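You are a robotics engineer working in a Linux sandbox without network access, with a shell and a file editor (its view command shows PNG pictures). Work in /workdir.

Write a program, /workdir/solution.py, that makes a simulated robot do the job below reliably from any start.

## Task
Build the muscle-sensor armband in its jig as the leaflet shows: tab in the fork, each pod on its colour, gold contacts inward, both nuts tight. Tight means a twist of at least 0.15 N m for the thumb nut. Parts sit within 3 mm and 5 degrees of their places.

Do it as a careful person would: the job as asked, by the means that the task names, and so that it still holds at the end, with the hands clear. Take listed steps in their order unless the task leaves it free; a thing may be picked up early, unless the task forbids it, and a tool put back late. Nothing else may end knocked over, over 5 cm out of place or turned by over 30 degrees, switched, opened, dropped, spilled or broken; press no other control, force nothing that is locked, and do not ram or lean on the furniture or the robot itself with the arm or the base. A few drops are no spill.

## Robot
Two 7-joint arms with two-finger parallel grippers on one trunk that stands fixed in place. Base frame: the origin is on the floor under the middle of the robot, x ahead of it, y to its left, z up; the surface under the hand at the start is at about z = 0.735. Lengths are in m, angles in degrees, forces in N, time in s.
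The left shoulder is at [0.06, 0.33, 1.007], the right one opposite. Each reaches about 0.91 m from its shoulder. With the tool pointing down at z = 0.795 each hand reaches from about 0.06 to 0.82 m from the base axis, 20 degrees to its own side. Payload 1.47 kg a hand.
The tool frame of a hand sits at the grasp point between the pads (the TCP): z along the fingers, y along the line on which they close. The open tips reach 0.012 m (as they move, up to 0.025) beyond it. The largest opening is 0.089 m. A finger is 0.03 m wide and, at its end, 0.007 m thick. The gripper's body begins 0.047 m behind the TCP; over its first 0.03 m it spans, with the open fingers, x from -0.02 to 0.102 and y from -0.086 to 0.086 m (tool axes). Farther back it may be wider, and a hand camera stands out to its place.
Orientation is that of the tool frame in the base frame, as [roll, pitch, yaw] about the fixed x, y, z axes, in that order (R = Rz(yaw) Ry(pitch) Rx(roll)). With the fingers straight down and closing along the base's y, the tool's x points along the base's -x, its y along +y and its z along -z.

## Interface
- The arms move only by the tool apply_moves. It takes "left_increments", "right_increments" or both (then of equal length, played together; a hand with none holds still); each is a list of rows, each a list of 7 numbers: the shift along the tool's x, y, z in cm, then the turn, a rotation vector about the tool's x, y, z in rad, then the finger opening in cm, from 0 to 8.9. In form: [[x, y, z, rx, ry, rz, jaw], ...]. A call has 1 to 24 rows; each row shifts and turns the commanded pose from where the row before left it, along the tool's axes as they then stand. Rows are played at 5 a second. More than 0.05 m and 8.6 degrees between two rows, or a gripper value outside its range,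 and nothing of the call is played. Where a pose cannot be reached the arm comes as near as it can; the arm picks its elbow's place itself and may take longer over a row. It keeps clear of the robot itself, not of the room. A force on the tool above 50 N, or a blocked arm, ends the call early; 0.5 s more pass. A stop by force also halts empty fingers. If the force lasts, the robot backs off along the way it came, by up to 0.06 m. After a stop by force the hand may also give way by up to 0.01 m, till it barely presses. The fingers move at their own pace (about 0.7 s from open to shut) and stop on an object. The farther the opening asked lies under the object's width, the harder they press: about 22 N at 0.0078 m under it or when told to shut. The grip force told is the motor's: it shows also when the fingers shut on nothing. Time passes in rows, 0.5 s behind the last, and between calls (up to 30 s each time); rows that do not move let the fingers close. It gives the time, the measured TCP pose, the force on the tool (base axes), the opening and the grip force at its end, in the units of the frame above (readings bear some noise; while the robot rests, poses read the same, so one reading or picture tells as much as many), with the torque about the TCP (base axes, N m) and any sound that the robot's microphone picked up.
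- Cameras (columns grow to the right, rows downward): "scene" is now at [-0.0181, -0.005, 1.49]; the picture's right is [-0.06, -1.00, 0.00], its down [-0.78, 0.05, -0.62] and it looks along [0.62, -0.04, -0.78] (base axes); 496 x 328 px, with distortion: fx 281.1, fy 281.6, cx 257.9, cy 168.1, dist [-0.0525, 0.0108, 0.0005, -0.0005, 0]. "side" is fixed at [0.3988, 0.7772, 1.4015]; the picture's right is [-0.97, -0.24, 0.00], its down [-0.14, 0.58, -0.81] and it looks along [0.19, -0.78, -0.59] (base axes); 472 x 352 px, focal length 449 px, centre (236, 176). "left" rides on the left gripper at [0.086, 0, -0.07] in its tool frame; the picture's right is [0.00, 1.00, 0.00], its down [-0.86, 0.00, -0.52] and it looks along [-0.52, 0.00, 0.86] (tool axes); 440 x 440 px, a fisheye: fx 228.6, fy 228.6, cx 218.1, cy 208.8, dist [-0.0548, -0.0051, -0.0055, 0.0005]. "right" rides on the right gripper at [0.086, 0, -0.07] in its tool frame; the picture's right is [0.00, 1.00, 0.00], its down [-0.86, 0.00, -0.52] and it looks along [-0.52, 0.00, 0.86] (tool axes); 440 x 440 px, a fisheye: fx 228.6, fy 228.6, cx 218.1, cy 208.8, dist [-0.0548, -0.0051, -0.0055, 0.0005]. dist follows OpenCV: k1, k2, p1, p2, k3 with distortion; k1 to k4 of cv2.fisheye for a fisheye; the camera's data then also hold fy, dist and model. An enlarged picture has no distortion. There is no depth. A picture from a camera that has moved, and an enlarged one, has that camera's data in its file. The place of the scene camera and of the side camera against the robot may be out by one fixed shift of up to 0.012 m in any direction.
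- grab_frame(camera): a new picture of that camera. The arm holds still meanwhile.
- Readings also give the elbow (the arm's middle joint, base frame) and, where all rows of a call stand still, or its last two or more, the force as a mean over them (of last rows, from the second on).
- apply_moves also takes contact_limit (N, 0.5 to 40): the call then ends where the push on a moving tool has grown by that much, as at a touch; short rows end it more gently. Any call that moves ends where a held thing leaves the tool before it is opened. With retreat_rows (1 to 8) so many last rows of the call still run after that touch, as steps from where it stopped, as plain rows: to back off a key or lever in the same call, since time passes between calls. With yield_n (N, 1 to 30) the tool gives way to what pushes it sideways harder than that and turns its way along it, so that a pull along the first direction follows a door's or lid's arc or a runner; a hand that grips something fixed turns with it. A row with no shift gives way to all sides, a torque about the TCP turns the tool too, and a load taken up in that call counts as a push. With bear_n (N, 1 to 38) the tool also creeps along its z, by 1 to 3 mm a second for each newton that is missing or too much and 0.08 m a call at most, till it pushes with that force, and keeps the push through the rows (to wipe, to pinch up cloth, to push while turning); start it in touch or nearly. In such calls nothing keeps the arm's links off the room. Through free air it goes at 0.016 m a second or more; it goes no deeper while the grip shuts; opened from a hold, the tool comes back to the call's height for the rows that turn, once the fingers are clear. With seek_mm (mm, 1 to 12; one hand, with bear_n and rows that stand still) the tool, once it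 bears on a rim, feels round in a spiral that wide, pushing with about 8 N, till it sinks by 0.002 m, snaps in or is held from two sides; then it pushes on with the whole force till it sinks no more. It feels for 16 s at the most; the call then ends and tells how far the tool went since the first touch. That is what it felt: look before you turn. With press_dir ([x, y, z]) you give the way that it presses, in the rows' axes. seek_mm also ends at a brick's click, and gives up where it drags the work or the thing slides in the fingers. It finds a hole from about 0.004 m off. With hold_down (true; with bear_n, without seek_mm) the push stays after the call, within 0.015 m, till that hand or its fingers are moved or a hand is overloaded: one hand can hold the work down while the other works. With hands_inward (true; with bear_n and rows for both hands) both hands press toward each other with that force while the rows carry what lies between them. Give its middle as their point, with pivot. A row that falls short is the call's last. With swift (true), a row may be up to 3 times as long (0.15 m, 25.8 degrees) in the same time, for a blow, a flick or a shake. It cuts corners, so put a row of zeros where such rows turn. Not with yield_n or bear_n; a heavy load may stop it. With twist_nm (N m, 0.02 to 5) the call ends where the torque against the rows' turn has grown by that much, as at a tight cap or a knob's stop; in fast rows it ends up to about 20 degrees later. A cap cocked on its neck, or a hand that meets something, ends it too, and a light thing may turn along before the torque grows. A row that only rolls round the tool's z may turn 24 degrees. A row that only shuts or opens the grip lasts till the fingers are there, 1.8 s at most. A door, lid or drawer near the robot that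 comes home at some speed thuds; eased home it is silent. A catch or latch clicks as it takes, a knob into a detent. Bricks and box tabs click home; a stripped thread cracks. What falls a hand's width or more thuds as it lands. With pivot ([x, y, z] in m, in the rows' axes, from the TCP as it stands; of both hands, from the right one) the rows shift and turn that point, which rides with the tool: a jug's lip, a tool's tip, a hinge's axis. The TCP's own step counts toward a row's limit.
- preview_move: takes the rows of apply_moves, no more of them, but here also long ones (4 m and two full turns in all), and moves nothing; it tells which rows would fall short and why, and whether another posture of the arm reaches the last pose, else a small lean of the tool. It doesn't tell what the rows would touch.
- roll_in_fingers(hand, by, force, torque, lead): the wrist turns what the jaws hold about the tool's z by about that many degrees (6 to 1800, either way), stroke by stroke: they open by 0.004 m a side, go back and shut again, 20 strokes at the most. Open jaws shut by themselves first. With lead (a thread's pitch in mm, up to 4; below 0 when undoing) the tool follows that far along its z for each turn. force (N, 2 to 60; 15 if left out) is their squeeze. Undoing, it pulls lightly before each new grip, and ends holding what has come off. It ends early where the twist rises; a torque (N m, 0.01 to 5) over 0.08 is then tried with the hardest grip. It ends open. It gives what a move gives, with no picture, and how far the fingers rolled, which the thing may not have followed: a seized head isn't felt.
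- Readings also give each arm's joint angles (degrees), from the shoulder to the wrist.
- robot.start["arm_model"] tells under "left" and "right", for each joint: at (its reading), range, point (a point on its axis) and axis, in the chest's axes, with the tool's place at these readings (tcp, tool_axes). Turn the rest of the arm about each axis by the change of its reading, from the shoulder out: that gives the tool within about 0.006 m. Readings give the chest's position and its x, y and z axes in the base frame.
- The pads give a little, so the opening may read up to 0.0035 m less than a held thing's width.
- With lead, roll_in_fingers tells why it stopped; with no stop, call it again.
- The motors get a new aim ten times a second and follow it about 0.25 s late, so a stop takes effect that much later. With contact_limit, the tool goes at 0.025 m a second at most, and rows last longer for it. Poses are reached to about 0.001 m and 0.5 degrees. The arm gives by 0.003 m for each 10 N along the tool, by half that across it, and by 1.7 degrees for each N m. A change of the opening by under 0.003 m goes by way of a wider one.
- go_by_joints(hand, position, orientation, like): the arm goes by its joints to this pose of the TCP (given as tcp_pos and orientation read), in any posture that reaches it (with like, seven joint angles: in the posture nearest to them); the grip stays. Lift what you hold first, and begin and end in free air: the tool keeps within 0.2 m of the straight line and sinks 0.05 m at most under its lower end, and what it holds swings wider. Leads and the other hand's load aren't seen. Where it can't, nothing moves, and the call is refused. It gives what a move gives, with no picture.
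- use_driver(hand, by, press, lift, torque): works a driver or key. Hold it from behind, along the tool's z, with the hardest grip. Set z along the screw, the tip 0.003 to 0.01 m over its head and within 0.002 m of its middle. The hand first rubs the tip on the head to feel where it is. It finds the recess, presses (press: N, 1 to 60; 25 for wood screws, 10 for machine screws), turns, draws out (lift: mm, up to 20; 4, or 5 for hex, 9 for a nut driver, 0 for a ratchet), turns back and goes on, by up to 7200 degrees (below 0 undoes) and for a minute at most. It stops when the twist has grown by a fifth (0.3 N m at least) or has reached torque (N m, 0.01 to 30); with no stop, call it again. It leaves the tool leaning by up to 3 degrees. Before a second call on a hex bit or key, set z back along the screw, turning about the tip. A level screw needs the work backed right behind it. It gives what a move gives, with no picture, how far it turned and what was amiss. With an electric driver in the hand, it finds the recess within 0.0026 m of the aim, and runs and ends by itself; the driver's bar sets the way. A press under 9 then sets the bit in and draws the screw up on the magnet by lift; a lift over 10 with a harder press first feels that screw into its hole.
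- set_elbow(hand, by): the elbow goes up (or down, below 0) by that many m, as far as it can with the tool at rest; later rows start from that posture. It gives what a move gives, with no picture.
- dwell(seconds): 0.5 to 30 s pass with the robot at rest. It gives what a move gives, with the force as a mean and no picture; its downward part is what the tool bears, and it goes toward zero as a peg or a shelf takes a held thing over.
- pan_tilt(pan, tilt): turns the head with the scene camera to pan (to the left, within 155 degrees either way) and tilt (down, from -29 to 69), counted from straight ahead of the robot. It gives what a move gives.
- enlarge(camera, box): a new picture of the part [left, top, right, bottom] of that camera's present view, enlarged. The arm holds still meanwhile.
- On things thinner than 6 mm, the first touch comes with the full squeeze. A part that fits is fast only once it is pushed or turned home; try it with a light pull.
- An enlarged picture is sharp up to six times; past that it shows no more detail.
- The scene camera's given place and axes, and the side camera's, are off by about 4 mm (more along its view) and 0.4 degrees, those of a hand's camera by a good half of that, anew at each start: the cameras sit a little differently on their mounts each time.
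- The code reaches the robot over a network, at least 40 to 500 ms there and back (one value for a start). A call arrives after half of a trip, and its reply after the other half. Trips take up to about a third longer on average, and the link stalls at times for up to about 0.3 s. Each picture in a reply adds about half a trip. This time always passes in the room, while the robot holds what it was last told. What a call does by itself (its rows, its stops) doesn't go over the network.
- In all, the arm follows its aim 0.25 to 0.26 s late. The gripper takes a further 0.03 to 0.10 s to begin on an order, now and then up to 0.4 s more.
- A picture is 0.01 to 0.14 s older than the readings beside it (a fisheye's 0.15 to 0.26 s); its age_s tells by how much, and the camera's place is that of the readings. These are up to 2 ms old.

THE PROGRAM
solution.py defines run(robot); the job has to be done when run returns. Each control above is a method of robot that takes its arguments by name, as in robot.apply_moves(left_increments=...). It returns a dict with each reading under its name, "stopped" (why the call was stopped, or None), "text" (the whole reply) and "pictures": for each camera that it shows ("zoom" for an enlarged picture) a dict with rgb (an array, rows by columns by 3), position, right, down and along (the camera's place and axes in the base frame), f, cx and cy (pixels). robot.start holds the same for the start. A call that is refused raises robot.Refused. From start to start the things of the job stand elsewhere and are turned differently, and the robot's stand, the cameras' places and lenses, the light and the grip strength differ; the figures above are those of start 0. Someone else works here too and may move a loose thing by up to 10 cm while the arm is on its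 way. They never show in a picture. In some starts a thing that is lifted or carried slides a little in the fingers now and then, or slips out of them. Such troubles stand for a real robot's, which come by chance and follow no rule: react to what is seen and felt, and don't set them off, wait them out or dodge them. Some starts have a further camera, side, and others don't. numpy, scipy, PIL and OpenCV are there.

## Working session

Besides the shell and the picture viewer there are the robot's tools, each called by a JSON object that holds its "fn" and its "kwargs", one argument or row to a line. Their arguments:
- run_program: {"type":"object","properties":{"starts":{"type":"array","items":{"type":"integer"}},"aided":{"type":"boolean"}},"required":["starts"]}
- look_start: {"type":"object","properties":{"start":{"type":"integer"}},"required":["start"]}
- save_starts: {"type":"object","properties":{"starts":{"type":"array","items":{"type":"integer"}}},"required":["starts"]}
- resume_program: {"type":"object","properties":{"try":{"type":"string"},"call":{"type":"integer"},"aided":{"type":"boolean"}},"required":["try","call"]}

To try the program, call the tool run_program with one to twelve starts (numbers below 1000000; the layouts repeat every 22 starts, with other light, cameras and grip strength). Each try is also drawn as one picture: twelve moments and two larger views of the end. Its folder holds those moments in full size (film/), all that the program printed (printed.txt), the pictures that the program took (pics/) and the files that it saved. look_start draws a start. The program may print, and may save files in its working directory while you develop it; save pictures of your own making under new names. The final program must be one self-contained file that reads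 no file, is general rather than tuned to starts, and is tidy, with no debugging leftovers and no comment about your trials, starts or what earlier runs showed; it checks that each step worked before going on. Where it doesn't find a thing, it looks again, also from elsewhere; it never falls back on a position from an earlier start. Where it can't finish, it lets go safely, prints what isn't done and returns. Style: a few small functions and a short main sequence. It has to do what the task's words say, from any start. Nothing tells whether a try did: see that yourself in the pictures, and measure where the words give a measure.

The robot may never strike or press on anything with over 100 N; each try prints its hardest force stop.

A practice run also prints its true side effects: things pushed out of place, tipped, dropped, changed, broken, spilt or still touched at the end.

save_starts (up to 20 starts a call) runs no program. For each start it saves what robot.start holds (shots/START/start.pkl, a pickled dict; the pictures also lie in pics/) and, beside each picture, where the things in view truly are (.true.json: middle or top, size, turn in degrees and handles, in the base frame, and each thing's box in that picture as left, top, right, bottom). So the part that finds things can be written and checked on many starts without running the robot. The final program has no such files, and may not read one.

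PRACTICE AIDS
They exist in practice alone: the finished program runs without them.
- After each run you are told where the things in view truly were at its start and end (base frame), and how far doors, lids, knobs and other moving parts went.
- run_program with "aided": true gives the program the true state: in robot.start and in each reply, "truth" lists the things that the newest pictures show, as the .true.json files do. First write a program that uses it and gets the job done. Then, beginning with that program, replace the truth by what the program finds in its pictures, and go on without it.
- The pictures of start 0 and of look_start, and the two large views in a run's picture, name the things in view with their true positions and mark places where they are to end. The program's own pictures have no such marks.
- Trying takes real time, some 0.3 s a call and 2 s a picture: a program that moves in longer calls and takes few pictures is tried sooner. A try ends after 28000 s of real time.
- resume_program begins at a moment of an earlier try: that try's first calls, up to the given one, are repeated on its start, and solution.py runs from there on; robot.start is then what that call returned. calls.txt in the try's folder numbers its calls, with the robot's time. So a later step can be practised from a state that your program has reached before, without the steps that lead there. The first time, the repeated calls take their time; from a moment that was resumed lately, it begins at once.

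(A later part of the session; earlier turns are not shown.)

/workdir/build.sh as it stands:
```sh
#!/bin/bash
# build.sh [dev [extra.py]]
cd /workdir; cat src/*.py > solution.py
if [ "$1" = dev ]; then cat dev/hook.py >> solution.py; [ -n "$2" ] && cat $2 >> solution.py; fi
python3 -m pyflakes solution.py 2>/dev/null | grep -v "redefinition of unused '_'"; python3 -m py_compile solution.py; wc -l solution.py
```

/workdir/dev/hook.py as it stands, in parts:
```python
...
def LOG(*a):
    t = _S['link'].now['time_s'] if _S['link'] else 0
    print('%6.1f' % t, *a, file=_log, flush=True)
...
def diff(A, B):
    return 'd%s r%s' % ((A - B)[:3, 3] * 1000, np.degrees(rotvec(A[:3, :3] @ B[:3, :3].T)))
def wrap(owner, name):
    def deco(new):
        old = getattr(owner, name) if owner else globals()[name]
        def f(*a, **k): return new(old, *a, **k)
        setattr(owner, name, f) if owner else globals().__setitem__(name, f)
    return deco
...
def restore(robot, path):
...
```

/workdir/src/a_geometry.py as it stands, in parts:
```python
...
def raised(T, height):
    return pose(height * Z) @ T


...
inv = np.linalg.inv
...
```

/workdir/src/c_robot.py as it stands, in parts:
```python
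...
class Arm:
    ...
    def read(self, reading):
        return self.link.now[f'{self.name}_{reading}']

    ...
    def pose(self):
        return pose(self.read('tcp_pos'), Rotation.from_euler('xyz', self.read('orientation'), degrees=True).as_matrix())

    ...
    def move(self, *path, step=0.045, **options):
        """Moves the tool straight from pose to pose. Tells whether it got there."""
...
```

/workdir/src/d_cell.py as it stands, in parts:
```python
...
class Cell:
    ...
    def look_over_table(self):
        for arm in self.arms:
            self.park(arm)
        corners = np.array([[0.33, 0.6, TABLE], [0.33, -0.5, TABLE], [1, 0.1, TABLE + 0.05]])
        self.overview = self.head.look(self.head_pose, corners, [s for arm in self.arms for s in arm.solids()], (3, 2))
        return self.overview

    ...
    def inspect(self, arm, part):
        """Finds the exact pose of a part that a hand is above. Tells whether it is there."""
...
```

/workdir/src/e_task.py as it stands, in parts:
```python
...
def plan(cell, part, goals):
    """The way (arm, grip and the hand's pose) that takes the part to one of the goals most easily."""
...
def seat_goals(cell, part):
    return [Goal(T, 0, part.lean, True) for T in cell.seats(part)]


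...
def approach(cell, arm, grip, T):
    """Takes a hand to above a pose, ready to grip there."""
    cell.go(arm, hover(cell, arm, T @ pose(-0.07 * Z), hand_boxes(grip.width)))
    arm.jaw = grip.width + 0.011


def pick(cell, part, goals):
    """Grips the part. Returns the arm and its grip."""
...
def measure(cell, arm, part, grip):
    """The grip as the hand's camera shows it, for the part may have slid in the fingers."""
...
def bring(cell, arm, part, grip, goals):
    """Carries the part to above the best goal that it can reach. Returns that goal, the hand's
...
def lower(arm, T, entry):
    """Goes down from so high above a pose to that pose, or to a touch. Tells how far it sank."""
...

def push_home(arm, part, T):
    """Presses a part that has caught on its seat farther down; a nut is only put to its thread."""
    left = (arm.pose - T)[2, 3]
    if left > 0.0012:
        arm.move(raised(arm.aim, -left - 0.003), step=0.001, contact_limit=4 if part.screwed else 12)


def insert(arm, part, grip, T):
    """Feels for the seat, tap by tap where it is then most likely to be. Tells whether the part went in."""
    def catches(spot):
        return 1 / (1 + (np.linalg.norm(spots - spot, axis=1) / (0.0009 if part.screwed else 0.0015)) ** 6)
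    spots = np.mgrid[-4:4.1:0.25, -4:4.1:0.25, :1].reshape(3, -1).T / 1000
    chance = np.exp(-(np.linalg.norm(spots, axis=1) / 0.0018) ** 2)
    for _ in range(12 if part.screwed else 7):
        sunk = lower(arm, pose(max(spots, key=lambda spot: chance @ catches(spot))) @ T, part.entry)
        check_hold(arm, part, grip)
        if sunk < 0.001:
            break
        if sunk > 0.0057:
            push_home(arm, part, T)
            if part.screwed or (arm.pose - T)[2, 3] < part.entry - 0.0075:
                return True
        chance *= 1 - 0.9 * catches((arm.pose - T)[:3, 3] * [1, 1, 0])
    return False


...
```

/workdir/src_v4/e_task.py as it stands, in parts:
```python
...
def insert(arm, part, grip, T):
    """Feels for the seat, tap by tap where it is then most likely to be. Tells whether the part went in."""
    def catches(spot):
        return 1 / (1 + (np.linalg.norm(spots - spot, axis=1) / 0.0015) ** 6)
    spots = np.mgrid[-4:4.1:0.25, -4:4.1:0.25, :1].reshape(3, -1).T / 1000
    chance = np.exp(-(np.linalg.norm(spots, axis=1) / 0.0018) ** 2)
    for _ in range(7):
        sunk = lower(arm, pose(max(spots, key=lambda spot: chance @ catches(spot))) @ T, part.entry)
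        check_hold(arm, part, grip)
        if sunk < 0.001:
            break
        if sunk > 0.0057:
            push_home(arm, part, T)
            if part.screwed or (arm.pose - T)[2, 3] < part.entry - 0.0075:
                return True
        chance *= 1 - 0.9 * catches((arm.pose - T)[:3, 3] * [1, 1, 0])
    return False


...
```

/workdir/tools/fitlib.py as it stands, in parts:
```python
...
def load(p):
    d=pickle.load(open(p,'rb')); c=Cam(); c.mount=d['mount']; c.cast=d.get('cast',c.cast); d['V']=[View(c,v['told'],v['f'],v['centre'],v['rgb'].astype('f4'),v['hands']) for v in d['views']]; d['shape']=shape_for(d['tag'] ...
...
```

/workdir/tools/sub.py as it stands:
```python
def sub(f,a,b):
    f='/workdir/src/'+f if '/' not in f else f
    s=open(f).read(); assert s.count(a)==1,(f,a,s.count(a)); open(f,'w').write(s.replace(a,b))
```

```bash
cd /workdir && awk '($1+0>=2388 && $1+0<=2488)' runs/022_start7/log.txt | grep -v " call " | cut -c1-190
```

```text
2388.0   measure second nut o038 g0.63 m46 (656.1 51.9 821.2|yaw -30.1 tilt 0.7) in tool d[-0.2  1.   0.5] r[-0.4 -0.4  0. ] truth-mid [-0.2  1.1 -0.2] tilt 1 yaw -122.0
2390.4      move 971 left 1 {} (656.1 52.6 851.4|yaw -0.1 tilt 0.3) d[-0.3 -0.5  0. ] r[-0.3 -0.   0.2] F [-0.5, 0.1, 0.4] gap 22.1 27.4 ey 0.23 q3 -0 q7 25 
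2392.0      move 972 left 2 {'step': 0.004, 'contact_limit': 4} (657.2 53.6 842.4|yaw -0.1 tilt 0.3) d[0.8 0.5 0.2] r[-0.3 -0.   0.2] F [-0.2, -0.2, 0.3] gap 22.1 28.2 ey 0.23 q3 -0 q7 25 
2394.9      move 973 left 2 {'step': 0.001, 'contact_limit': 4} (656.4 52.2 837.5|yaw -0.1 tilt 0.3) d[-0.  -0.9 10.3] r[-0.3 -0.   0.2] F [0.5, 0.3, 1.1] gap 22.1 27.7 ey 0.23 q3 -0 q7 25 S
2394.9   lower: sunk 4.7 left 8.3 d[-0.  -0.9  8.3] r[-0.3 -0.   0.2]
2396.2      move 974 left 2 {'step': 0.004, 'contact_limit': 4} (656.1 53.2 842.3|yaw -0.1 tilt 0.3) d[-0.3 -0.6  0.1] r[-0.3 -0.   0.2] F [-0.6, -0.1, 0.5] gap 22.1 28.1 ey 0.23 q3 -0 q7 25
2399.2      move 975 left 2 {'step': 0.001, 'contact_limit': 4} (656.8 53.9 837.5|yaw -0.1 tilt 0.3) d[ 0.4  0.1 10.3] r[-0.3 -0.   0.2] F [0.2, -0.8, 1.1] gap 22.1 27.5 ey 0.23 q3 -0 q7 25 
2399.2   lower: sunk 4.7 left 8.3 d[0.4 0.1 8.3] r[-0.3 -0.   0.2]
2400.6      move 976 left 2 {'step': 0.004, 'contact_limit': 4} (655.2 53.7 841.8|yaw -0.1 tilt 0.3) d[-0.2  0.4 -0.4] r[-0.3 -0.   0.2] F [0.2, 0.5, 0.5] gap 22.1 27.9 ey 0.23 q3 -0 q7 25 
2403.5      move 977 left 2 {'step': 0.001, 'contact_limit': 4} (655.9 52.5 837.5|yaw -0.1 tilt 0.4) d[ 0.5 -0.8 10.3] r[-0.2 -0.1  0.2] F [0.2, 0.6, 0.5] gap 22.1 28.6 ey 0.23 q3 -0 q7 25 S
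2403.5   lower: sunk 4.7 left 8.3 d[ 0.5 -0.8  8.3] r[-0.2 -0.1  0.2]
2404.9      move 978 left 2 {'step': 0.004, 'contact_limit': 4} (658.1 52.3 842.4|yaw -0.1 tilt 0.4) d[ 0.2 -0.5  0.2] r[-0.2 -0.1  0.2] F [-0.3, 0.7, -0.3] gap 22.1 27.9 ey 0.23 q3 -0 q7 25
2407.8      move 979 left 2 {'step': 0.001, 'contact_limit': 4} (658.4 52.8 837.6|yaw -0.1 tilt 0.4) d[ 0.5 -0.  10.4] r[-0.2 -0.1  0.2] F [0.2, -0.7, 0.8] gap 22.1 28.5 ey 0.23 q3 -0 q7 25 
2407.8   lower: sunk 4.6 left 8.4 d[ 0.5 -0.   8.4] r[-0.2 -0.1  0.2]
2409.2      move 980 left 2 {'step': 0.004, 'contact_limit': 4} (654.4 53.6 841.7|yaw -0.1 tilt 0.4) d[-0.8 -0.2 -0.5] r[-0.2 -0.1  0.2] F [0.4, 0.6, 0.1] gap 22.1 28.5 ey 0.23 q3 -0 q7 25 
2412.3      move 981 left 2 {'step': 0.001, 'contact_limit': 4} (656.4 54.0 837.4|yaw -0.1 tilt 0.4) d[ 1.2  0.2 10.2] r[-0.2 -0.1  0.2] F [0.2, 0.1, 0.0] gap 22.1 27.9 ey 0.23 q3 -0 q7 25 S
2412.3   lower: sunk 4.8 left 8.2 d[1.2 0.2 8.2] r[-0.2 -0.1  0.2]
2413.7      move 982 left 2 {'step': 0.004, 'contact_limit': 4} (656.1 54.1 842.2|yaw -0.1 tilt 0.4) d[ 1.2  0.5 -0. ] r[-0.2 -0.1  0.2] F [0.0, 0.6, 0.4] gap 20.7 27.7 ey 0.23 q3 -0 q7 25 
2416.6      move 983 left 2 {'step': 0.001, 'contact_limit': 4} (655.0 53.1 836.8|yaw -0.1 tilt 0.4) d[ 0.1 -0.5  9.6] r[-0.2 -0.1  0.2] F [-0.6, 0.5, 0.0] gap 20.7 27.7 ey 0.23 q3 -0 q7 25 
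2416.6   lower: sunk 5.4 left 7.6 d[ 0.1 -0.5  7.6] r[-0.2 -0.1  0.2]
2417.9      move 984 left 2 {'step': 0.004, 'contact_limit': 4} (657.1 51.7 842.5|yaw -0.1 tilt 0.4) d[-0.3 -0.1  0.3] r[-0.2 -0.1  0.2] F [-0.4, -0.3, 0.3] gap 20.7 28.2 ey 0.23 q3 0 q7 25 
2420.8      move 985 left 2 {'step': 0.001, 'contact_limit': 4} (657.4 51.5 837.5|yaw -0.1 tilt 0.4) d[-0.  -0.3 10.3] r[-0.2 -0.1  0.2] F [0.0, -0.6, 0.6] gap 20.7 28.3 ey 0.23 q3 0 q7 25 S
2420.8   lower: sunk 4.7 left 8.3 d[-0.  -0.3  8.3] r[-0.2 -0.1  0.2]
2422.2      move 986 left 2 {'step': 0.004, 'contact_limit': 4} (654.9 54.3 841.6|yaw -0.1 tilt 0.4) d[-0.3 -0.3 -0.6] r[-0.2 -0.1  0.2] F [0.2, 0.0, -0.1] gap 20.7 27.8 ey 0.23 q3 0 q7 25 
2425.3      move 987 left 2 {'step': 0.001, 'contact_limit': 4} (655.7 54.4 837.4|yaw -0.1 tilt 0.4) d[ 0.5 -0.2 10.2] r[-0.2 -0.1  0.2] F [-0.1, 0.2, 1.3] gap 20.7 28.4 ey 0.23 q3 0 q7 25 S
2425.3   lower: sunk 4.8 left 8.2 d[ 0.5 -0.2  8.2] r[-0.2 -0.1  0.2]
2426.7      move 988 left 2 {'step': 0.004, 'contact_limit': 4} (658.0 55.5 842.0|yaw -0.1 tilt 0.4) d[ 0.1  1.2 -0.2] r[-0.2 -0.1  0.2] F [-0.7, 0.0, 0.4] gap 20.7 28.3 ey 0.23 q3 -0 q7 25 
2429.6      move 989 left 2 {'step': 0.001, 'contact_limit': 4} (658.9 53.1 837.5|yaw -0.1 tilt 0.4) d[ 1.  -1.2 10.3] r[-0.2 -0.1  0.2] F [-1.3, 0.9, 0.8] gap 20.7 27.9 ey 0.23 q3 0 q7 25 S
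2429.6   lower: sunk 4.7 left 8.3 d[ 1.  -1.2  8.3] r[-0.2 -0.1  0.2]
2431.0      move 990 left 2 {'step': 0.004, 'contact_limit': 4} (657.8 53.5 842.4|yaw -0.1 tilt 0.4) d[ 0.1 -1.1  0.2] r[-0.2 -0.1  0.2] F [-0.2, -0.4, -1.1] gap 20.7 28.1 ey 0.23 q3 0 q7 25
2433.9      move 991 left 2 {'step': 0.001, 'contact_limit': 4} (658.0 54.2 837.4|yaw -0.1 tilt 0.4) d[ 0.3 -0.4 10.2] r[-0.2 -0.1  0.2] F [-1.2, -0.7, 1.0] gap 20.7 28.0 ey 0.23 q3 0 q7 25 
2433.9   lower: sunk 4.8 left 8.2 d[ 0.3 -0.4  8.2] r[-0.2 -0.1  0.2]
2435.4      move 992 left 2 {'step': 0.004, 'contact_limit': 4} (655.3 51.4 842.4|yaw -0.1 tilt 0.4) d[0.1 0.1 0.2] r[-0.2 -0.1  0.2] F [0.4, 0.4, -1.0] gap 20.7 28.0 ey 0.23 q3 0 q7 25 
2438.5      move 993 left 2 {'step': 0.001, 'contact_limit': 4} (655.5 50.9 837.4|yaw -0.1 tilt 0.4) d[ 0.3 -0.4 10.2] r[-0.2 -0.1  0.2] F [-0.3, 0.2, 1.0] gap 20.7 28.1 ey 0.23 q3 0 q7 25 S
2438.5   lower: sunk 4.8 left 8.2 d[ 0.3 -0.4  8.2] r[-0.2 -0.1  0.2]
2439.9      move 994 left 2 {'step': 0.004, 'contact_limit': 4} (654.0 52.2 841.7|yaw -0.1 tilt 0.4) d[-0.4  0.1 -0.5] r[-0.2 -0.1  0.2] F [-0.4, 0.8, 0.0] gap 20.7 27.7 ey 0.23 q3 0 q7 25 
2443.0      move 995 left 2 {'step': 0.001, 'contact_limit': 4} (655.0 51.6 837.6|yaw -0.1 tilt 0.4) d[ 0.6 -0.5 10.4] r[-0.2 -0.1  0.2] F [0.2, 0.2, 0.1] gap 20.7 27.9 ey 0.23 q3 0 q7 25 ST
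2443.0   lower: sunk 4.6 left 8.4 d[ 0.6 -0.5  8.4] r[-0.2 -0.1  0.2]
2444.1      move 996 left 2 {'step': 0.015} (654.5 51.8 852.0|yaw -0.1 tilt 0.4) d[ 0.1 -0.3 -0.6] r[-0.2 -0.1  0.2] F [-0.2, -0.1, -0.2] gap 20.7 27.9 ey 0.23 q3 0 q7 25 
2445.2      jump 997 left (656.4 53.1 851.4|yaw -0.3 tilt 0.5) d[ 0.2 -0.2 -0.4] r[-0.2 -0.1  0.2] elbow [0.2789, 0.2282, 1.1828] True
2446.9   measure second nut o039 g0.61 m44 (656.3 52.3 821.5|yaw -30.1 tilt 0.5) in tool d[0.2 0.4 0.2] r[-0.2  0.1 -0. ] truth-mid [0.7 0.7 0.5] tilt 0 yaw -109.0
2449.9      move 1000 left 1 {} (656.5 52.5 851.3|yaw -0.1 tilt 0.8) d[ 0.  -0.6 -0.3] r[ 0.1 -0.2  0.2] F [-0.1, 0.4, 0.6] gap 20.7 27.7 ey 0.23 q3 -0 q7 25 
2451.4      move 1001 left 2 {'step': 0.004, 'contact_limit': 4} (656.7 52.6 842.4|yaw -0.1 tilt 0.8) d[ 0.2 -0.5 -0. ] r[ 0.1 -0.1  0.2] F [0.2, 0.7, -0.1] gap 20.7 28.2 ey 0.23 q3 -0 q7 25
2454.4      move 1002 left 2 {'step': 0.001, 'contact_limit': 4} (657.1 53.4 837.2|yaw -0.1 tilt 0.8) d[0.6 0.3 9.8] r[ 0.1 -0.1  0.2] F [0.0, -0.1, 1.0] gap 20.7 27.6 ey 0.22 q3 -0 q7 25 ST
2454.4   lower: sunk 5.2 left 7.8 d[0.6 0.3 7.8] r[ 0.1 -0.1  0.2]
2455.8      move 1003 left 2 {'step': 0.004, 'contact_limit': 4} (656.0 53.4 842.6|yaw -0.1 tilt 0.8) d[0.3 0.6 0.2] r[ 0.1 -0.2  0.2] F [-0.7, 0.2, -0.5] gap 20.7 28.2 ey 0.23 q3 -0 q7 25 
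2458.8      move 1004 left 2 {'step': 0.001, 'contact_limit': 4} (655.8 52.5 837.4|yaw -0.1 tilt 0.8) d[ 0.1 -0.3 10. ] r[ 0.1 -0.1  0.2] F [0.1, -0.7, 0.4] gap 20.7 27.7 ey 0.22 q3 -0 q7 26
2458.8   lower: sunk 5.0 left 8.0 d[ 0.1 -0.3  8. ] r[ 0.1 -0.1  0.2]
2460.1      move 1005 left 2 {'step': 0.004, 'contact_limit': 4} (655.0 53.9 842.0|yaw -0.1 tilt 0.8) d[-0.7 -0.2 -0.4] r[ 0.1 -0.1  0.2] F [0.6, 0.2, 0.0] gap 20.7 27.7 ey 0.23 q3 -0 q7 25 
2463.0      move 1006 left 2 {'step': 0.001, 'contact_limit': 4} (656.4 53.6 837.6|yaw -0.1 tilt 0.8) d[ 0.7 -0.5 10.2] r[ 0.1 -0.1  0.2] F [0.5, 0.2, 1.1] gap 20.7 27.5 ey 0.23 q3 -0 q7 25 
2463.0   lower: sunk 4.8 left 8.2 d[ 0.7 -0.5  8.2] r[ 0.1 -0.1  0.2]
2464.3      move 1007 left 2 {'step': 0.004, 'contact_limit': 4} (657.5 51.3 841.7|yaw -0.1 tilt 0.8) d[ 0.3 -0.5 -0.7] r[ 0.1 -0.2  0.2] F [0.0, 0.0, -0.1] gap 20.7 28.0 ey 0.23 q3 -0 q7 26
2467.6      move 1008 left 2 {'step': 0.001, 'contact_limit': 4} (657.5 51.8 837.2|yaw -0.1 tilt 0.8) d[ 0.3 -0.   9.8] r[ 0.1 -0.1  0.2] F [-0.8, 0.1, 0.8] gap 20.7 27.9 ey 0.23 q3 -0 q7 26
2467.6   lower: sunk 5.2 left 7.8 d[ 0.3 -0.   7.8] r[ 0.1 -0.1  0.2]
2468.9      move 1009 left 2 {'step': 0.004, 'contact_limit': 4} (655.1 53.6 842.5|yaw -0.1 tilt 0.8) d[ 0.1 -0.2  0.1] r[ 0.1 -0.2  0.2] F [0.6, -0.7, -0.1] gap 20.7 27.8 ey 0.23 q3 -0 q7 2
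2472.0      move 1010 left 2 {'step': 0.001, 'contact_limit': 4} (655.4 54.1 837.5|yaw -0.1 tilt 0.8) d[ 0.4  0.3 10.1] r[ 0.1 -0.1  0.2] F [-0.1, 0.2, 0.9] gap 20.7 27.8 ey 0.23 q3 -0 q7 25
2472.0   lower: sunk 4.9 left 8.1 d[0.4 0.3 8.1] r[ 0.1 -0.1  0.2]
2473.4      move 1011 left 2 {'step': 0.004, 'contact_limit': 4} (657.1 55.4 842.4|yaw -0.1 tilt 0.8) d[-0.1  0.6 -0. ] r[ 0.1 -0.1  0.2] F [-0.1, 0.1, 0.0] gap 20.7 28.2 ey 0.22 q3 -0 q7 25
2476.2      move 1012 left 2 {'step': 0.001, 'contact_limit': 4} (657.7 54.5 837.5|yaw -0.1 tilt 0.8) d[ 0.5 -0.3 10.1] r[ 0.1 -0.1  0.2] F [0.3, 0.5, 1.2] gap 20.7 27.5 ey 0.23 q3 -0 q7 25 
2476.2   lower: sunk 4.9 left 8.1 d[ 0.5 -0.3  8.1] r[ 0.1 -0.1  0.2]
2477.6      move 1013 left 2 {'step': 0.004, 'contact_limit': 4} (656.5 51.2 842.2|yaw -0.1 tilt 0.8) d[ 0.5 -0.1 -0.2] r[ 0.1 -0.2  0.2] F [0.7, 0.3, -0.6] gap 20.7 28.1 ey 0.23 q3 0 q7 26 
2480.5      move 1014 left 2 {'step': 0.001, 'contact_limit': 4} (655.9 51.3 837.2|yaw -0.1 tilt 0.8) d[-0.1 -0.   9.8] r[ 0.1 -0.1  0.2] F [-0.8, -0.6, 1.1] gap 20.7 27.9 ey 0.23 q3 0 q7 26
2480.5   lower: sunk 5.2 left 7.8 d[-0.1 -0.   7.8] r[ 0.1 -0.1  0.2]
2481.8      move 1015 left 2 {'step': 0.004, 'contact_limit': 4} (654.4 52.7 842.5|yaw -0.1 tilt 0.8) d[-0.1 -0.1  0.1] r[ 0.1 -0.1  0.2] F [-0.2, -0.7, -0.1] gap 20.7 27.7 ey 0.23 q3 0 q7 2
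2485.7      move 1016 left 2 {'step': 0.001, 'contact_limit': 4} (654.0 53.4 833.2|yaw -0.1 tilt 0.7) d[-0.5  0.6  5.8] r[-0.  -0.1  0.2] F [0.4, 0.1, 1.0] gap 20.7 28.0 ey 0.23 q3 0 q7 26 S
2485.7   lower: sunk 9.2 left 3.8 d[-0.5  0.6  3.8] r[-0.  -0.1  0.2]
2487.2      move 1017 left 1 {'step': 0.001, 'contact_limit': 4} (654.0 53.4 833.2|yaw -0.1 tilt 0.7) d[-0.5  0.6  6.8] r[-0.  -0.1  0.2] F [0.5, -0.1, 0.9] gap 20.7 27.7 ey 0.23 q3 0 q7 26 
2487.2   pushed: left 3.8
```

```bash
cd /workdir && ls runs/022_start7/state_*; cat > dev/x8.py <<'E'

def txt(r): return ' / '.join(l for l in r['text'].split('\n') if not l.startswith(('left_', 'right_', 'chest', 'head', 'time', 'left j', 'right j')))
def run(robot):
    cell = restore(robot, STATE)
    cell.link.now.update(robot.start)
    cell.look_over_table()
    part = cell.parts[-1]; goals = seat_goals(cell, part)
    way = plan(cell, part, goals); approach(cell, *way); cell.inspect(way[0], part)
    arm, grip = pick(cell, part, goals)
    goal, T, grip = bring(cell, arm, part, grip, goals)
    def off(): return (arm.pose - T)[:3, 3] * 1000
    def seek(bear=4, mm=4):
        r = arm.link('apply_moves', **{f'{arm.name}_increments': [[0, 0, 0, 0, 0, 0, 0]] * 2}, bear_n=bear, seek_mm=mm); arm.aim = arm.pose
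        return txt(r)
    try:
        for dx, dy in [(0, 0), (1.5, 0), (0, 1.5), (-1.5, 0), (0, -1.5), (2.5, 1), (-1, 2.5), (-2.5, -1), (1, -2.5), (3.5, 0), (0, -3.5)]:
            t = arm.link.now['time_s']
            sunk = lower(arm, pose([dx / 1000, dy / 1000, 0]) @ T, part.entry); a = off()
            if sunk > 0.0057: print('tap', (dx, dy), a, 'caught'); continue
            s = seek()
            print('seek', (dx, dy), a, '->', off(), 'F', arm.read('force'), 'gap %.1f' % (1000 * arm.read('finger_gap')), '%.0f s' % (arm.link.now['time_s'] - t), s)
            arm.move(raised(arm.aim, 0.02 - off()[2] / 1000), step=0.003)
            g = measure(cell, arm, part, grip); print('    slid', diff(inv(g.pose), inv(grip.pose)))
        goal, T, grip = bring(cell, arm, part, grip, goals)
        for dx, dy in [(a, b) for a in (-2, -1, 0, 1) for b in (-1.5, -0.5, 0.5, 1.5)]:
            P = pose([dx / 1000, dy / 1000, 0]) @ T
            sunk = lower(arm, P, part.entry); out = [off()]
            for limit in (6, 6):
                if off()[2] > 6.5:
                    arm.move(raised(arm.aim, -0.008), step=0.001, contact_limit=limit); out += [off(), 'F%.0f' % arm.read('force')[2]]
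            print('push', (dx, dy), *out, 'gap %.1f' % (1000 * arm.read('finger_gap')))
        arm.move(raised(arm.aim, 0.02 - off()[2] / 1000), step=0.003)
        g = measure(cell, arm, part, grip); print('    slid', diff(inv(g.pose), inv(grip.pose)))
    except Exception: print(_tb.format_exc())
E
grep "state" runs/022_start7/log.txt | tail -3
```

```text
runs/022_start7/state_0641.pkl
runs/022_start7/state_0681.pkl
runs/022_start7/state_0719.pkl
runs/022_start7/state_0726.pkl
runs/022_start7/state_0732.pkl
runs/022_start7/state_0777.pkl
runs/022_start7/state_0784.pkl
runs/022_start7/state_0790.pkl
runs/022_start7/state_0833.pkl
runs/022_start7/state_0874.pkl
runs/022_start7/state_0910.pkl
runs/022_start7/state_0948.pkl
2031.7 state 874
2262.0 state 910
2340.4 state 948
```

```bash
cd /workdir && (cat dev/x8.py; echo "STATE='/workdir/runs/017_start7/state_0641.pkl'") > dev/x.py; ./build.sh dev dev/x.py
```

```text
1594 solution.py
```

{"fn": "resume_program", "kwargs": {
  "try": "017_start7",
  "call": 641,
  "aided": true
}}

```text
start 7: the program ran to its end; ended at 1731 s after 123 calls; force stops 0; side effects: ab nut1 is still touched; picture: runs/023_start7/film.png
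truly, at the start (base frame, m): pod ring middle [0.527, 0.248, 0.768], turned -129.0 degrees; top ring middle [0.47, -0.148, 0.74], turned -130.0 degrees; sensor pod middle [0.665, 0.245, 0.762], turned -26.0 degrees; sensor pod middle [0.667, -0.326, 0.762], turned -81.0 degrees; sensor pod middle [0.613, 0.029, 0.77], turned 8.0 degrees; sensor pod middle [0.707, -0.018, 0.77], turned -172.0 degrees; sensor pod middle [0.422, -0.175, 0.772], turned 176.0 degrees; sensor pod middle [0.765, 0.041, 0.762], turned 71.0 degrees; sensor pod middle [0.651, -0.009, 0.77], turned -167.0 degrees; sensor pod middle [0.593, -0.025, 0.77], turned 9.0 degrees; thumb nut middle [0.615, -0.301, 0.742], turned -176.0 degrees; thumb nut middle [0.664, -0.154, 0.742], turned -162.0 degrees
truly, at the end (base frame, m): pod ring middle [0.647, 0.001, 0.776], turned -90.0 degrees; top ring middle [0.654, 0.001, 0.794], turned -90.0 degrees; sensor pod middle [0.685, -0.041, 0.771], turned 36.0 degrees; sensor pod middle [0.704, -0.015, 0.771], turned 72.0 degrees; sensor pod middle [0.704, 0.017, 0.771], turned 108.0 degrees; sensor pod middle [0.685, 0.043, 0.771], turned 144.0 degrees; sensor pod middle [0.624, 0.043, 0.771], turned -144.0 degrees; sensor pod middle [0.605, 0.017, 0.771], turned -108.0 degrees; sensor pod middle [0.605, -0.015, 0.771], turned -72.0 degrees; sensor pod middle [0.624, -0.041, 0.771], turned -36.0 degrees; thumb nut middle [0.615, -0.301, 0.742], turned -176.0 degrees; thumb nut middle [0.654, -0.051, 0.827], turned 180.0 degrees; leaflet middle [0.914, 0.0, 0.868], turned -90.0 degrees
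 stopped in row 2 (right hand): it sank and bears again, or is held from two sides; the commanded pose is now the measured one
    slid d[ 0.3 -0.1  0.1] r[ 0.3  0.6 -0.1]
seek (-1, 2.5) [-0.6  2.1  8.6] -> [0.9 0.8 4.1] F [-1.1, -0.4, 1.4] gap 20.8 13 s the right tool went since the first touch: [0.0012, -0.0016, -0.0043] / stopped in row 2 (right hand): it sank and bears again, or is held from two sides; the commanded pose is now the measured one
    slid d[-0.1 -0.2 -0.2] r[ 0.4  0.3 -0.1]
tap (-2.5, -1) [-1.4 -0.6  5.4] caught
seek (1, -2.5) [ 1.5 -1.8  8.6] -> [-0.1 -0.8  4.2] F [1.1, 0.8, -0.6] gap 20.8 13 s the right tool went since the first touch: [-0.0018, 0.0014, -0.0043] / stopped in row 2 (right hand): it sank and bears again, or is held from two sides; the commanded pose is now the measured one
    slid d[ 0.3 -0.2 -0.6] r[ 0.4  1.2 -0.1]
seek (3.5, 0) [3.5 0.3 8.4] -> [ 0.1 -0.6  4.1] F [1.6, 1.1, 1.2] gap 20.8 18 s the right tool went since the first touch: [-0.0038, -0.0011, -0.0043] / stopped in row 2 (right hand): it sank and bears again, or is held from two sides; the commanded pose is now the measured one
    slid d[ 0.5 -0.1 -0.5] r[ 0.2  1.8 -0. ]
seek (0, -3.5) [ 0.5 -4.1  8.2] -> [1.5 0.4 4.2] F [-0.3, 0.1, 1.7] gap 20.8 14 s the right tool went since the first touch: [0.0007, 0.0045, -0.0043] / stopped in row 2 (right hand): it sank and bears again, or is held from two sides; the commanded pose is now the measured one
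    slid d[ 0.4 -0.2 -0.3] r[ 0.4  1.2 -0.1]
push (-2, -1.5) [-1.8 -1.3  8.9] [-1.6 -1.4  8.9] F1 [-1.8 -1.2  8.9] F1 gap 20.8
push (-2, -0.5) [-1.7 -0.3  9. ] [-1.4 -0.3  9. ] F0 [-1.7 -0.2  9. ] F1 gap 20.8
push (-2, 0.5) [-2.2  0.8  9.2] [-2.1  0.6  9.2] F2 [-1.8  0.7  9.1] F1 gap 20.8
push (-2, 1.5) [-2.5  1.6  8.8] [-1.7  2.1  8.8] F2 [-2.1  1.7  8.8] F1 gap 20.8
push (-1, -1.5) [-0.8 -1.5  9. ] [-0.8 -1.3  9. ] F0 [-1.  -1.4  9. ] F1 gap 20.8
push (-1, -0.5) [-1.  0.  9.] [-0.9 -0.8  8.9] F1 [-0.9 -0.6  8.9] F-0 gap 20.8
push (-1, 0.5) [-0.4  0.7  9. ] [-0.  -0.1  4.7] F5 gap 20.8
push (-1, 1.5) [ 0.1 -0.1  4.7] gap 20.8
push (0, -1.5) [ 0.1 -0.1  4.7] gap 20.8
push (0, -0.5) [ 0.1 -0.1  4.7] gap 20.8
push (0, 0.5) [ 0.1 -0.1  4.7] gap 20.8
push (0, 1.5) [ 0.1 -0.1  4.7] gap 20.8
push (1, -1.5) [ 0.1 -0.1  4.7] gap 20.8
push (1, -0.5) [ 0.1 -0.1  4.7] gap 20.8
push (1, 0.5) [-0.2  0.4  5.7] gap 20.8
push (1, 1.5) [0.6 1.1 8.5] [0.9 1.  8.2] F1 [1.  0.4 4.6] F1 gap 20.8
    slid d[0.2 0.1 0.1] r[-0.3  0.7 -0. ]
```

```bash
cd /workdir; head -20 runs/023_start7/printed.txt | cut -c1-330; tail -42 runs/023_start7/log.txt | cut -c1-250
```

```text
tap (0, 0) [ 0.1 -0.1  4.5] caught
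tap (1.5, 0) [-0.2  0.2  5. ] caught
seek (0, 1.5) [0.6 1.9 8.7] -> [0.9 0.5 4.3] F [1.0, -0.5, 0.2] gap 21.4 12 s the right tool went since the first touch: [0.0002, -0.0015, -0.0044] / stopped in row 2 (right hand): it sank and bears again, or is held from two sides; the commanded pose is now the measured one
    slid d[-0.  -0.2 -0.1] r[ 0.3  0.5 -0.1]
seek (-1.5, 0) [-0.8  0.4  8.7] -> [ 0.4 -0.1  4.4] F [0.5, -0.5, 0.6] gap 21.4 11 s the right tool went since the first touch: [0.0009, -0.0003, -0.0035] / stopped in row 2 (right hand): it sank and bears again, or is held from two sides; the commanded pose is now the measured one
    slid d[-0.2 -0.1  0.2] r[ 0.2  1.1 -0.1]
seek (0, -1.5) [ 0.2 -0.7  7.7] -> [1.2 0.5 4.4] F [-0.4, 0.2, -0.2] gap 21.4 11 s the right tool went since the first touch: [0.0011, 0.0009, 0.0] / stopped in row 2 (right hand): it sank and bears again, or is held from two sides; the commanded pose is now the measured one
    slid d[ 0.  -0.3 -0.2] r[ 0.5  0.2 -0.3]
seek (2.5, 1) [2.  0.6 8.2] -> [ 1.2 -0.6  4.2] F [0.0, 2.3, -0.9] gap 20.8 15 s the right tool went since the first touch: [-0.001, -0.0014, -0.0038] / stopped in row 2 (right hand): it sank and bears again, or is held from two sides; the commanded pose is now the measured one
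    slid d[ 0.3 -0.1  0.1] r[ 0.3  0.6 -0.1]
seek (-1, 2.5) [-0.6  2.1  8.6] -> [0.9 0.8 4.1] F [-1.1, -0.4, 1.4] gap 20.8 13 s the right tool went since the first touch: [0.0012, -0.0016, -0.0043] / stopped in row 2 (right hand): it sank and bears again, or is held from two sides; the commanded pose is now the measured one
    slid d[-0.1 -0.2 -0.2] r[ 0.4  0.3 -0.1]
tap (-2.5, -1) [-1.4 -0.6  5.4] caught
seek (1, -2.5) [ 1.5 -1.8  8.6] -> [-0.1 -0.8  4.2] F [1.1, 0.8, -0.6] gap 20.8 13 s the right tool went since the first touch: [-0.0018, 0.0014, -0.0043] / stopped in row 2 (right hand): it sank and bears again, or is held from two sides; the commanded pose is now the measured one
    slid d[ 0.3 -0.2 -0.6] r[ 0.4  1.2 -0.1]
seek (3.5, 0) [3.5 0.3 8.4] -> [ 0.1 -0.6  4.1] F [1.6, 1.1, 1.2] gap 20.8 18 s the right tool went since the first touch: [-0.0038, -0.0011, -0.0043] / stopped in row 2 (right hand): it sank and bears again, or is held from two sides; the commanded pose is now the measured one
    slid d[ 0.5 -0.1 -0.5] r[ 0.2  1.8 -0. ]
seek (0, -3.5) [ 0.5 -4.1  8.2] -> [1.5 0.4 4.2] F [-0.3, 0.1, 1.7] gap 20.8 14 s the right tool went since the first touch: [0.0007, 0.0045, -0.0043] / stopped in row 2 (right hand): it sank and bears again, or is held from two sides; the commanded pose is now the measured one
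    slid d[ 0.4 -0.2 -0.3] r[ 0.4  1.2 -0.1]
push (-2, -1.5) [-1.8 -1.3  8.9] [-1.6 -1.4  8.9] F1 [-1.8 -1.2  8.9] F1 gap 20.8
1701.2      move 745 right 1 {'step': 0.001, 'contact_limit': 6} (654.3 -53.7 837.0|yaw -0.4 tilt 1.7) d[ 0.1 -0.3  7.9] r[ 0.1 -0.  -0. ] F [-0.5, 0.3, 0.7] gap 20.8 27.6 ey -0.23 q3 1 q7 25 STOP
1703.3    call 746 apply_moves {'contact_limit': 6} stopped: stopped in row 7 (right hand): the force on the tool changed by as much as was asked; the commanded pose now lies on the row's line, as far along as the tool got | right joints allow a turn
1703.3      move 746 right 1 {'step': 0.001, 'contact_limit': 6} (654.3 -53.5 837.0|yaw -0.3 tilt 1.7) d[ 0.1 -0.1  8. ] r[ 0.1 -0.   0.1] F [0.8, -0.1, -0.2] gap 20.8 28.3 ey -0.23 q3 1 q7 25 STOP
1704.6      move 747 right 2 {'step': 0.004, 'contact_limit': 4} (653.2 -52.8 841.3|yaw -0.3 tilt 1.6) d[-1.  -0.4  0.2] r[ 0.1 -0.1  0.1] F [-0.2, -0.4, -0.4] gap 20.8 27.6 ey -0.23 q3 1 q7 25 
1707.4    call 748 apply_moves {'contact_limit': 4} stopped: stopped in row 10 (right hand): the force on the tool changed by as much as was asked; the commanded pose now lies on the row's line, as far along as the tool got | right joints allow a tur
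1707.4      move 748 right 2 {'step': 0.001, 'contact_limit': 4} (654.8 -52.2 837.1|yaw -0.4 tilt 1.6) d[ 0.6  0.2 11. ] r[ 0.1 -0.1 -0. ] F [0.0, -0.9, 0.5] gap 20.8 27.6 ey -0.23 q3 1 q7 25 STOP
1707.4   lower: sunk 4.0 left 9.0 d[0.6 0.2 9. ] r[ 0.1 -0.1 -0. ]
1709.7      move 749 right 1 {'step': 0.001, 'contact_limit': 6} (655.2 -53.0 832.8|yaw -0.4 tilt 1.5) d[ 1.  -0.6  3.7] r[ 0.1 -0.2 -0. ] F [1.4, -0.6, 4.7] gap 20.8 28.1 ey -0.23 q3 1 q7 26 STOP
1711.0    call 750 apply_moves {'contact_limit': 4} stopped: stopped in row 3 (right hand): the force on the tool changed by as much as was asked; the commanded pose now lies on the row's line, as far along as the tool got | right joints allow a turn
1711.0      move 750 right 2 {'step': 0.004, 'contact_limit': 4} (655.3 -53.0 832.8|yaw -0.4 tilt 1.5) d[ 1.1 -1.6 -8.3] r[ 0.1 -0.2 -0. ] F [2.0, 0.9, 0.8] gap 20.8 28.6 ey -0.23 q3 1 q7 25 STOP
1711.0   lower: sunk 8.3 left 4.7 d[ 1.1 -1.6  4.7] r[ 0.1 -0.2 -0. ]
1712.3    call 751 apply_moves {'contact_limit': 4} stopped: stopped in row 2 (right hand): the force on the tool changed by as much as was asked; the commanded pose now lies on the row's line, as far along as the tool got | right joints allow a turn
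1712.3      move 751 right 2 {'step': 0.004, 'contact_limit': 4} (655.3 -53.0 832.8|yaw -0.4 tilt 1.6) d[ 0.1  1.4 -8.3] r[ 0.1 -0.1 -0. ] F [1.0, 0.1, -0.3] gap 20.8 27.6 ey -0.23 q3 1 q7 25 STOP
1712.3   lower: sunk 8.3 left 4.7 d[0.1 1.4 4.7] r[ 0.1 -0.1 -0. ]
1713.4    call 752 apply_moves {'contact_limit': 4} stopped: stopped in row 2 (right hand): the force on the tool changed by as much as was asked; the commanded pose now lies on the row's line, as far along as the tool got | right joints allow a turn
1713.4      move 752 right 2 {'step': 0.004, 'contact_limit': 4} (655.3 -53.0 832.8|yaw -0.4 tilt 1.6) d[ 0.1  0.4 -8.3] r[ 0.1 -0.1 -0. ] F [0.2, -0.1, -0.3] gap 20.8 27.9 ey -0.23 q3 1 q7 25 STOP
1713.4   lower: sunk 8.3 left 4.7 d[0.1 0.4 4.7] r[ 0.1 -0.1 -0. ]
1714.5    call 753 apply_moves {'contact_limit': 4} stopped: stopped in row 2 (right hand): the force on the tool changed by as much as was asked; the commanded pose now lies on the row's line, as far along as the tool got | right joints allow a turn
1714.5      move 753 right 2 {'step': 0.004, 'contact_limit': 4} (655.3 -53.0 832.8|yaw -0.4 tilt 1.6) d[ 0.1 -0.6 -8.3] r[ 0.1 -0.1 -0. ] F [0.7, 0.7, -0.3] gap 20.8 27.8 ey -0.23 q3 1 q7 25 STOP
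1714.5   lower: sunk 8.3 left 4.7 d[ 0.1 -0.6  4.7] r[ 0.1 -0.1 -0. ]
1715.6    call 754 apply_moves {'contact_limit': 4} stopped: stopped in row 2 (right hand): the force on the tool changed by as much as was asked; the commanded pose now lies on the row's line, as far along as the tool got | right joints allow a turn
1715.6      move 754 right 2 {'step': 0.004, 'contact_limit': 4} (655.3 -53.0 832.8|yaw -0.4 tilt 1.6) d[ 0.1 -1.6 -8.3] r[ 0.1 -0.1 -0. ] F [0.8, 0.3, -0.3] gap 20.8 27.5 ey -0.23 q3 1 q7 25 STOP
1715.6   lower: sunk 8.3 left 4.7 d[ 0.1 -1.6  4.7] r[ 0.1 -0.1 -0. ]
1716.7    call 755 apply_moves {'contact_limit': 4} stopped: stopped in row 2 (right hand): the force on the tool changed by as much as was asked; the commanded pose now lies on the row's line, as far along as the tool got | right joints allow a turn
1716.7      move 755 right 2 {'step': 0.004, 'contact_limit': 4} (655.3 -53.0 832.8|yaw -0.4 tilt 1.6) d[-0.9  1.4 -8.3] r[ 0.1 -0.1 -0. ] F [-0.3, -0.3, -0.3] gap 20.8 28.0 ey -0.23 q3 1 q7 25 STOP
1716.7   lower: sunk 8.3 left 4.7 d[-0.9  1.4  4.7] r[ 0.1 -0.1 -0. ]
1717.9    call 756 apply_moves {'contact_limit': 4} stopped: stopped in row 2 (right hand): the force on the tool changed by as much as was asked; the commanded pose now lies on the row's line, as far along as the tool got | right joints allow a turn
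1717.9      move 756 right 2 {'step': 0.004, 'contact_limit': 4} (655.3 -53.0 832.8|yaw -0.4 tilt 1.6) d[-0.9  0.4 -8.3] r[ 0.1 -0.1 -0. ] F [0.5, 0.5, -1.5] gap 20.8 27.6 ey -0.23 q3 1 q7 25 STOP
1717.9   lower: sunk 8.3 left 4.7 d[-0.9  0.4  4.7] r[ 0.1 -0.1 -0. ]
1719.1    call 757 apply_moves {'contact_limit': 4} stopped: stopped in row 3 (right hand): the force on the tool changed by as much as was asked; the commanded pose now lies on the row's line, as far along as the tool got | right joints allow a turn
1719.1      move 757 right 2 {'step': 0.004, 'contact_limit': 4} (655.0 -52.5 833.8|yaw -0.3 tilt 1.6) d[-1.2 -0.1 -7.3] r[ 0.1 -0.1  0.1] F [0.8, -0.1, 0.3] gap 20.8 27.2 ey -0.23 q3 1 q7 25 STOP
1719.1   lower: sunk 7.3 left 5.7 d[-1.2 -0.1  5.7] r[ 0.1 -0.1  0.1]
1720.5      move 758 right 2 {'step': 0.004, 'contact_limit': 4} (655.3 -51.1 841.0|yaw -0.3 tilt 1.6) d[-0.9  0.3 -0.1] r[ 0.1 -0.1  0.1] F [0.2, -0.2, 0.8] gap 20.8 28.0 ey -0.23 q3 1 q7 26 
1723.2    call 759 apply_moves {'contact_limit': 4} stopped: stopped in row 10 (right hand): the force on the tool changed by as much as was asked; the commanded pose now lies on the row's line, as far along as the tool got | right joints allow a tur
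1723.2      move 759 right 2 {'step': 0.001, 'contact_limit': 4} (655.8 -51.8 836.6|yaw -0.4 tilt 1.7) d[-0.4 -0.4 10.5] r[ 0.1 -0.  -0. ] F [-0.3, -0.9, 0.1] gap 20.8 28.5 ey -0.23 q3 1 q7 26 STOP
1723.2   lower: sunk 4.5 left 8.5 d[-0.4 -0.4  8.5] r[ 0.1 -0.  -0. ]
1725.1    call 760 apply_moves {'contact_limit': 6} stopped: stopped in row 6 (right hand): the force on the tool changed by as much as was asked; the commanded pose now lies on the row's line, as far along as the tool got | right joints allow a turn
1725.1      move 760 right 1 {'step': 0.001, 'contact_limit': 6} (656.1 -51.9 836.3|yaw -0.3 tilt 1.7) d[-0.1 -0.5  7.7] r[ 0.1 -0.   0.1] F [-0.1, 0.3, 0.6] gap 20.8 27.9 ey -0.23 q3 1 q7 25 STOP
1727.4    call 761 apply_moves {'contact_limit': 6} stopped: stopped in row 8 (right hand): the force on the tool changed by as much as was asked; the commanded pose now lies on the row's line, as far along as the tool got | right joints allow a turn
1727.4      move 761 right 1 {'step': 0.001, 'contact_limit': 6} (656.2 -52.5 832.7|yaw -0.4 tilt 1.6) d[-0.  -1.1  4.4] r[ 0.1 -0.1 -0. ] F [0.0, -0.6, 1.0] gap 20.8 28.0 ey -0.23 q3 1 q7 25 STOP
1729.3      move 762 right 1 {'step': 0.003} (655.7 -51.2 848.9|yaw -0.3 tilt 1.6) d[-0.5  0.2  0.8] r[ 0.2 -0.1  0.1] F [0.7, -0.6, -0.5] gap 20.8 27.8 ey -0.23 q3 1 q7 26 
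1731.0   measure second nut o012 g0.69 m53 (656.2 -51.6 820.6|yaw -150.2 tilt 0.7) in tool d[ 0.3  0.3 -0.2] r[-0.2  0.7 -0.1] truth-mid [-2.1  0.6 -0.6] tilt 1 yaw 180.0
```

```bash
cd /workdir && python3 - <<'E'
exec(open('/workdir/tools/sub.py').read())
sub('e_task.py','''/ (0.0009 if part.screwed else 0.0015)) ** 6)''','''/ 0.0015) ** 6)''')
sub('e_task.py','''    for _ in range(12 if part.screwed else 7):
        sunk = lower(arm, pose(max(spots, key=lambda spot: chance @ catches(spot))) @ T, part.entry)
''','''    for _ in range(7):
        sunk = lower(arm, pose(max(spots, key=lambda spot: chance @ catches(spot))) @ T, part.entry)
        if part.screwed and 0.001 < sunk < 0.0057:
            sunk += feel_round(arm)
''')
sub('e_task.py','''def push_home(''','''def feel_round(arm):
    """Lets a nut that bears on the tip of its stud feel for it in a spiral. Tells how far it sank."""
    before = arm.pose
    arm.move(arm.aim, bear_n=4, seek_mm=4)
    arm.aim = arm.pose
    return (before - arm.pose)[2, 3]


def push_home(''')
E
cat >> dev/hook.py <<'E'
@wrap(None, 'feel_round')
def _(old, arm):
    r = old(arm); LOG('  felt: sunk %.1f' % (r * 1000)); return r
E
ls runs/017_start5/*topring* runs/017_start4/*topring*; python3 - <<'E'
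import cv2,glob,numpy as np,pickle
ims=[]
for s in (5,4):
    for f in sorted(glob.glob(f'/workdir/runs/017_start{s}/*inspect_topring.jpg')):
        d=pickle.load(open(f.split('_inspect')[0]+'.pkl','rb')); im=d['views'][0]['rgb']; im=(255*(im/255.)**0.8).astype('u1')
        ims.append(cv2.resize(im,(800,800)))
cv2.imwrite('/workdir/v/a.jpg',np.vstack([np.hstack(ims[:2]),np.hstack(ims[2:4])])[...,::-1])
E
```

```text
runs/017_start4/o077_inspect_topring.jpg
runs/017_start4/o078_held_topring.jpg
runs/017_start4/o079_inspect_topring.jpg
runs/017_start5/o070_inspect_topring.jpg
runs/017_start5/o071_held_topring.jpg
runs/017_start5/o072_inspect_topring.jpg
```

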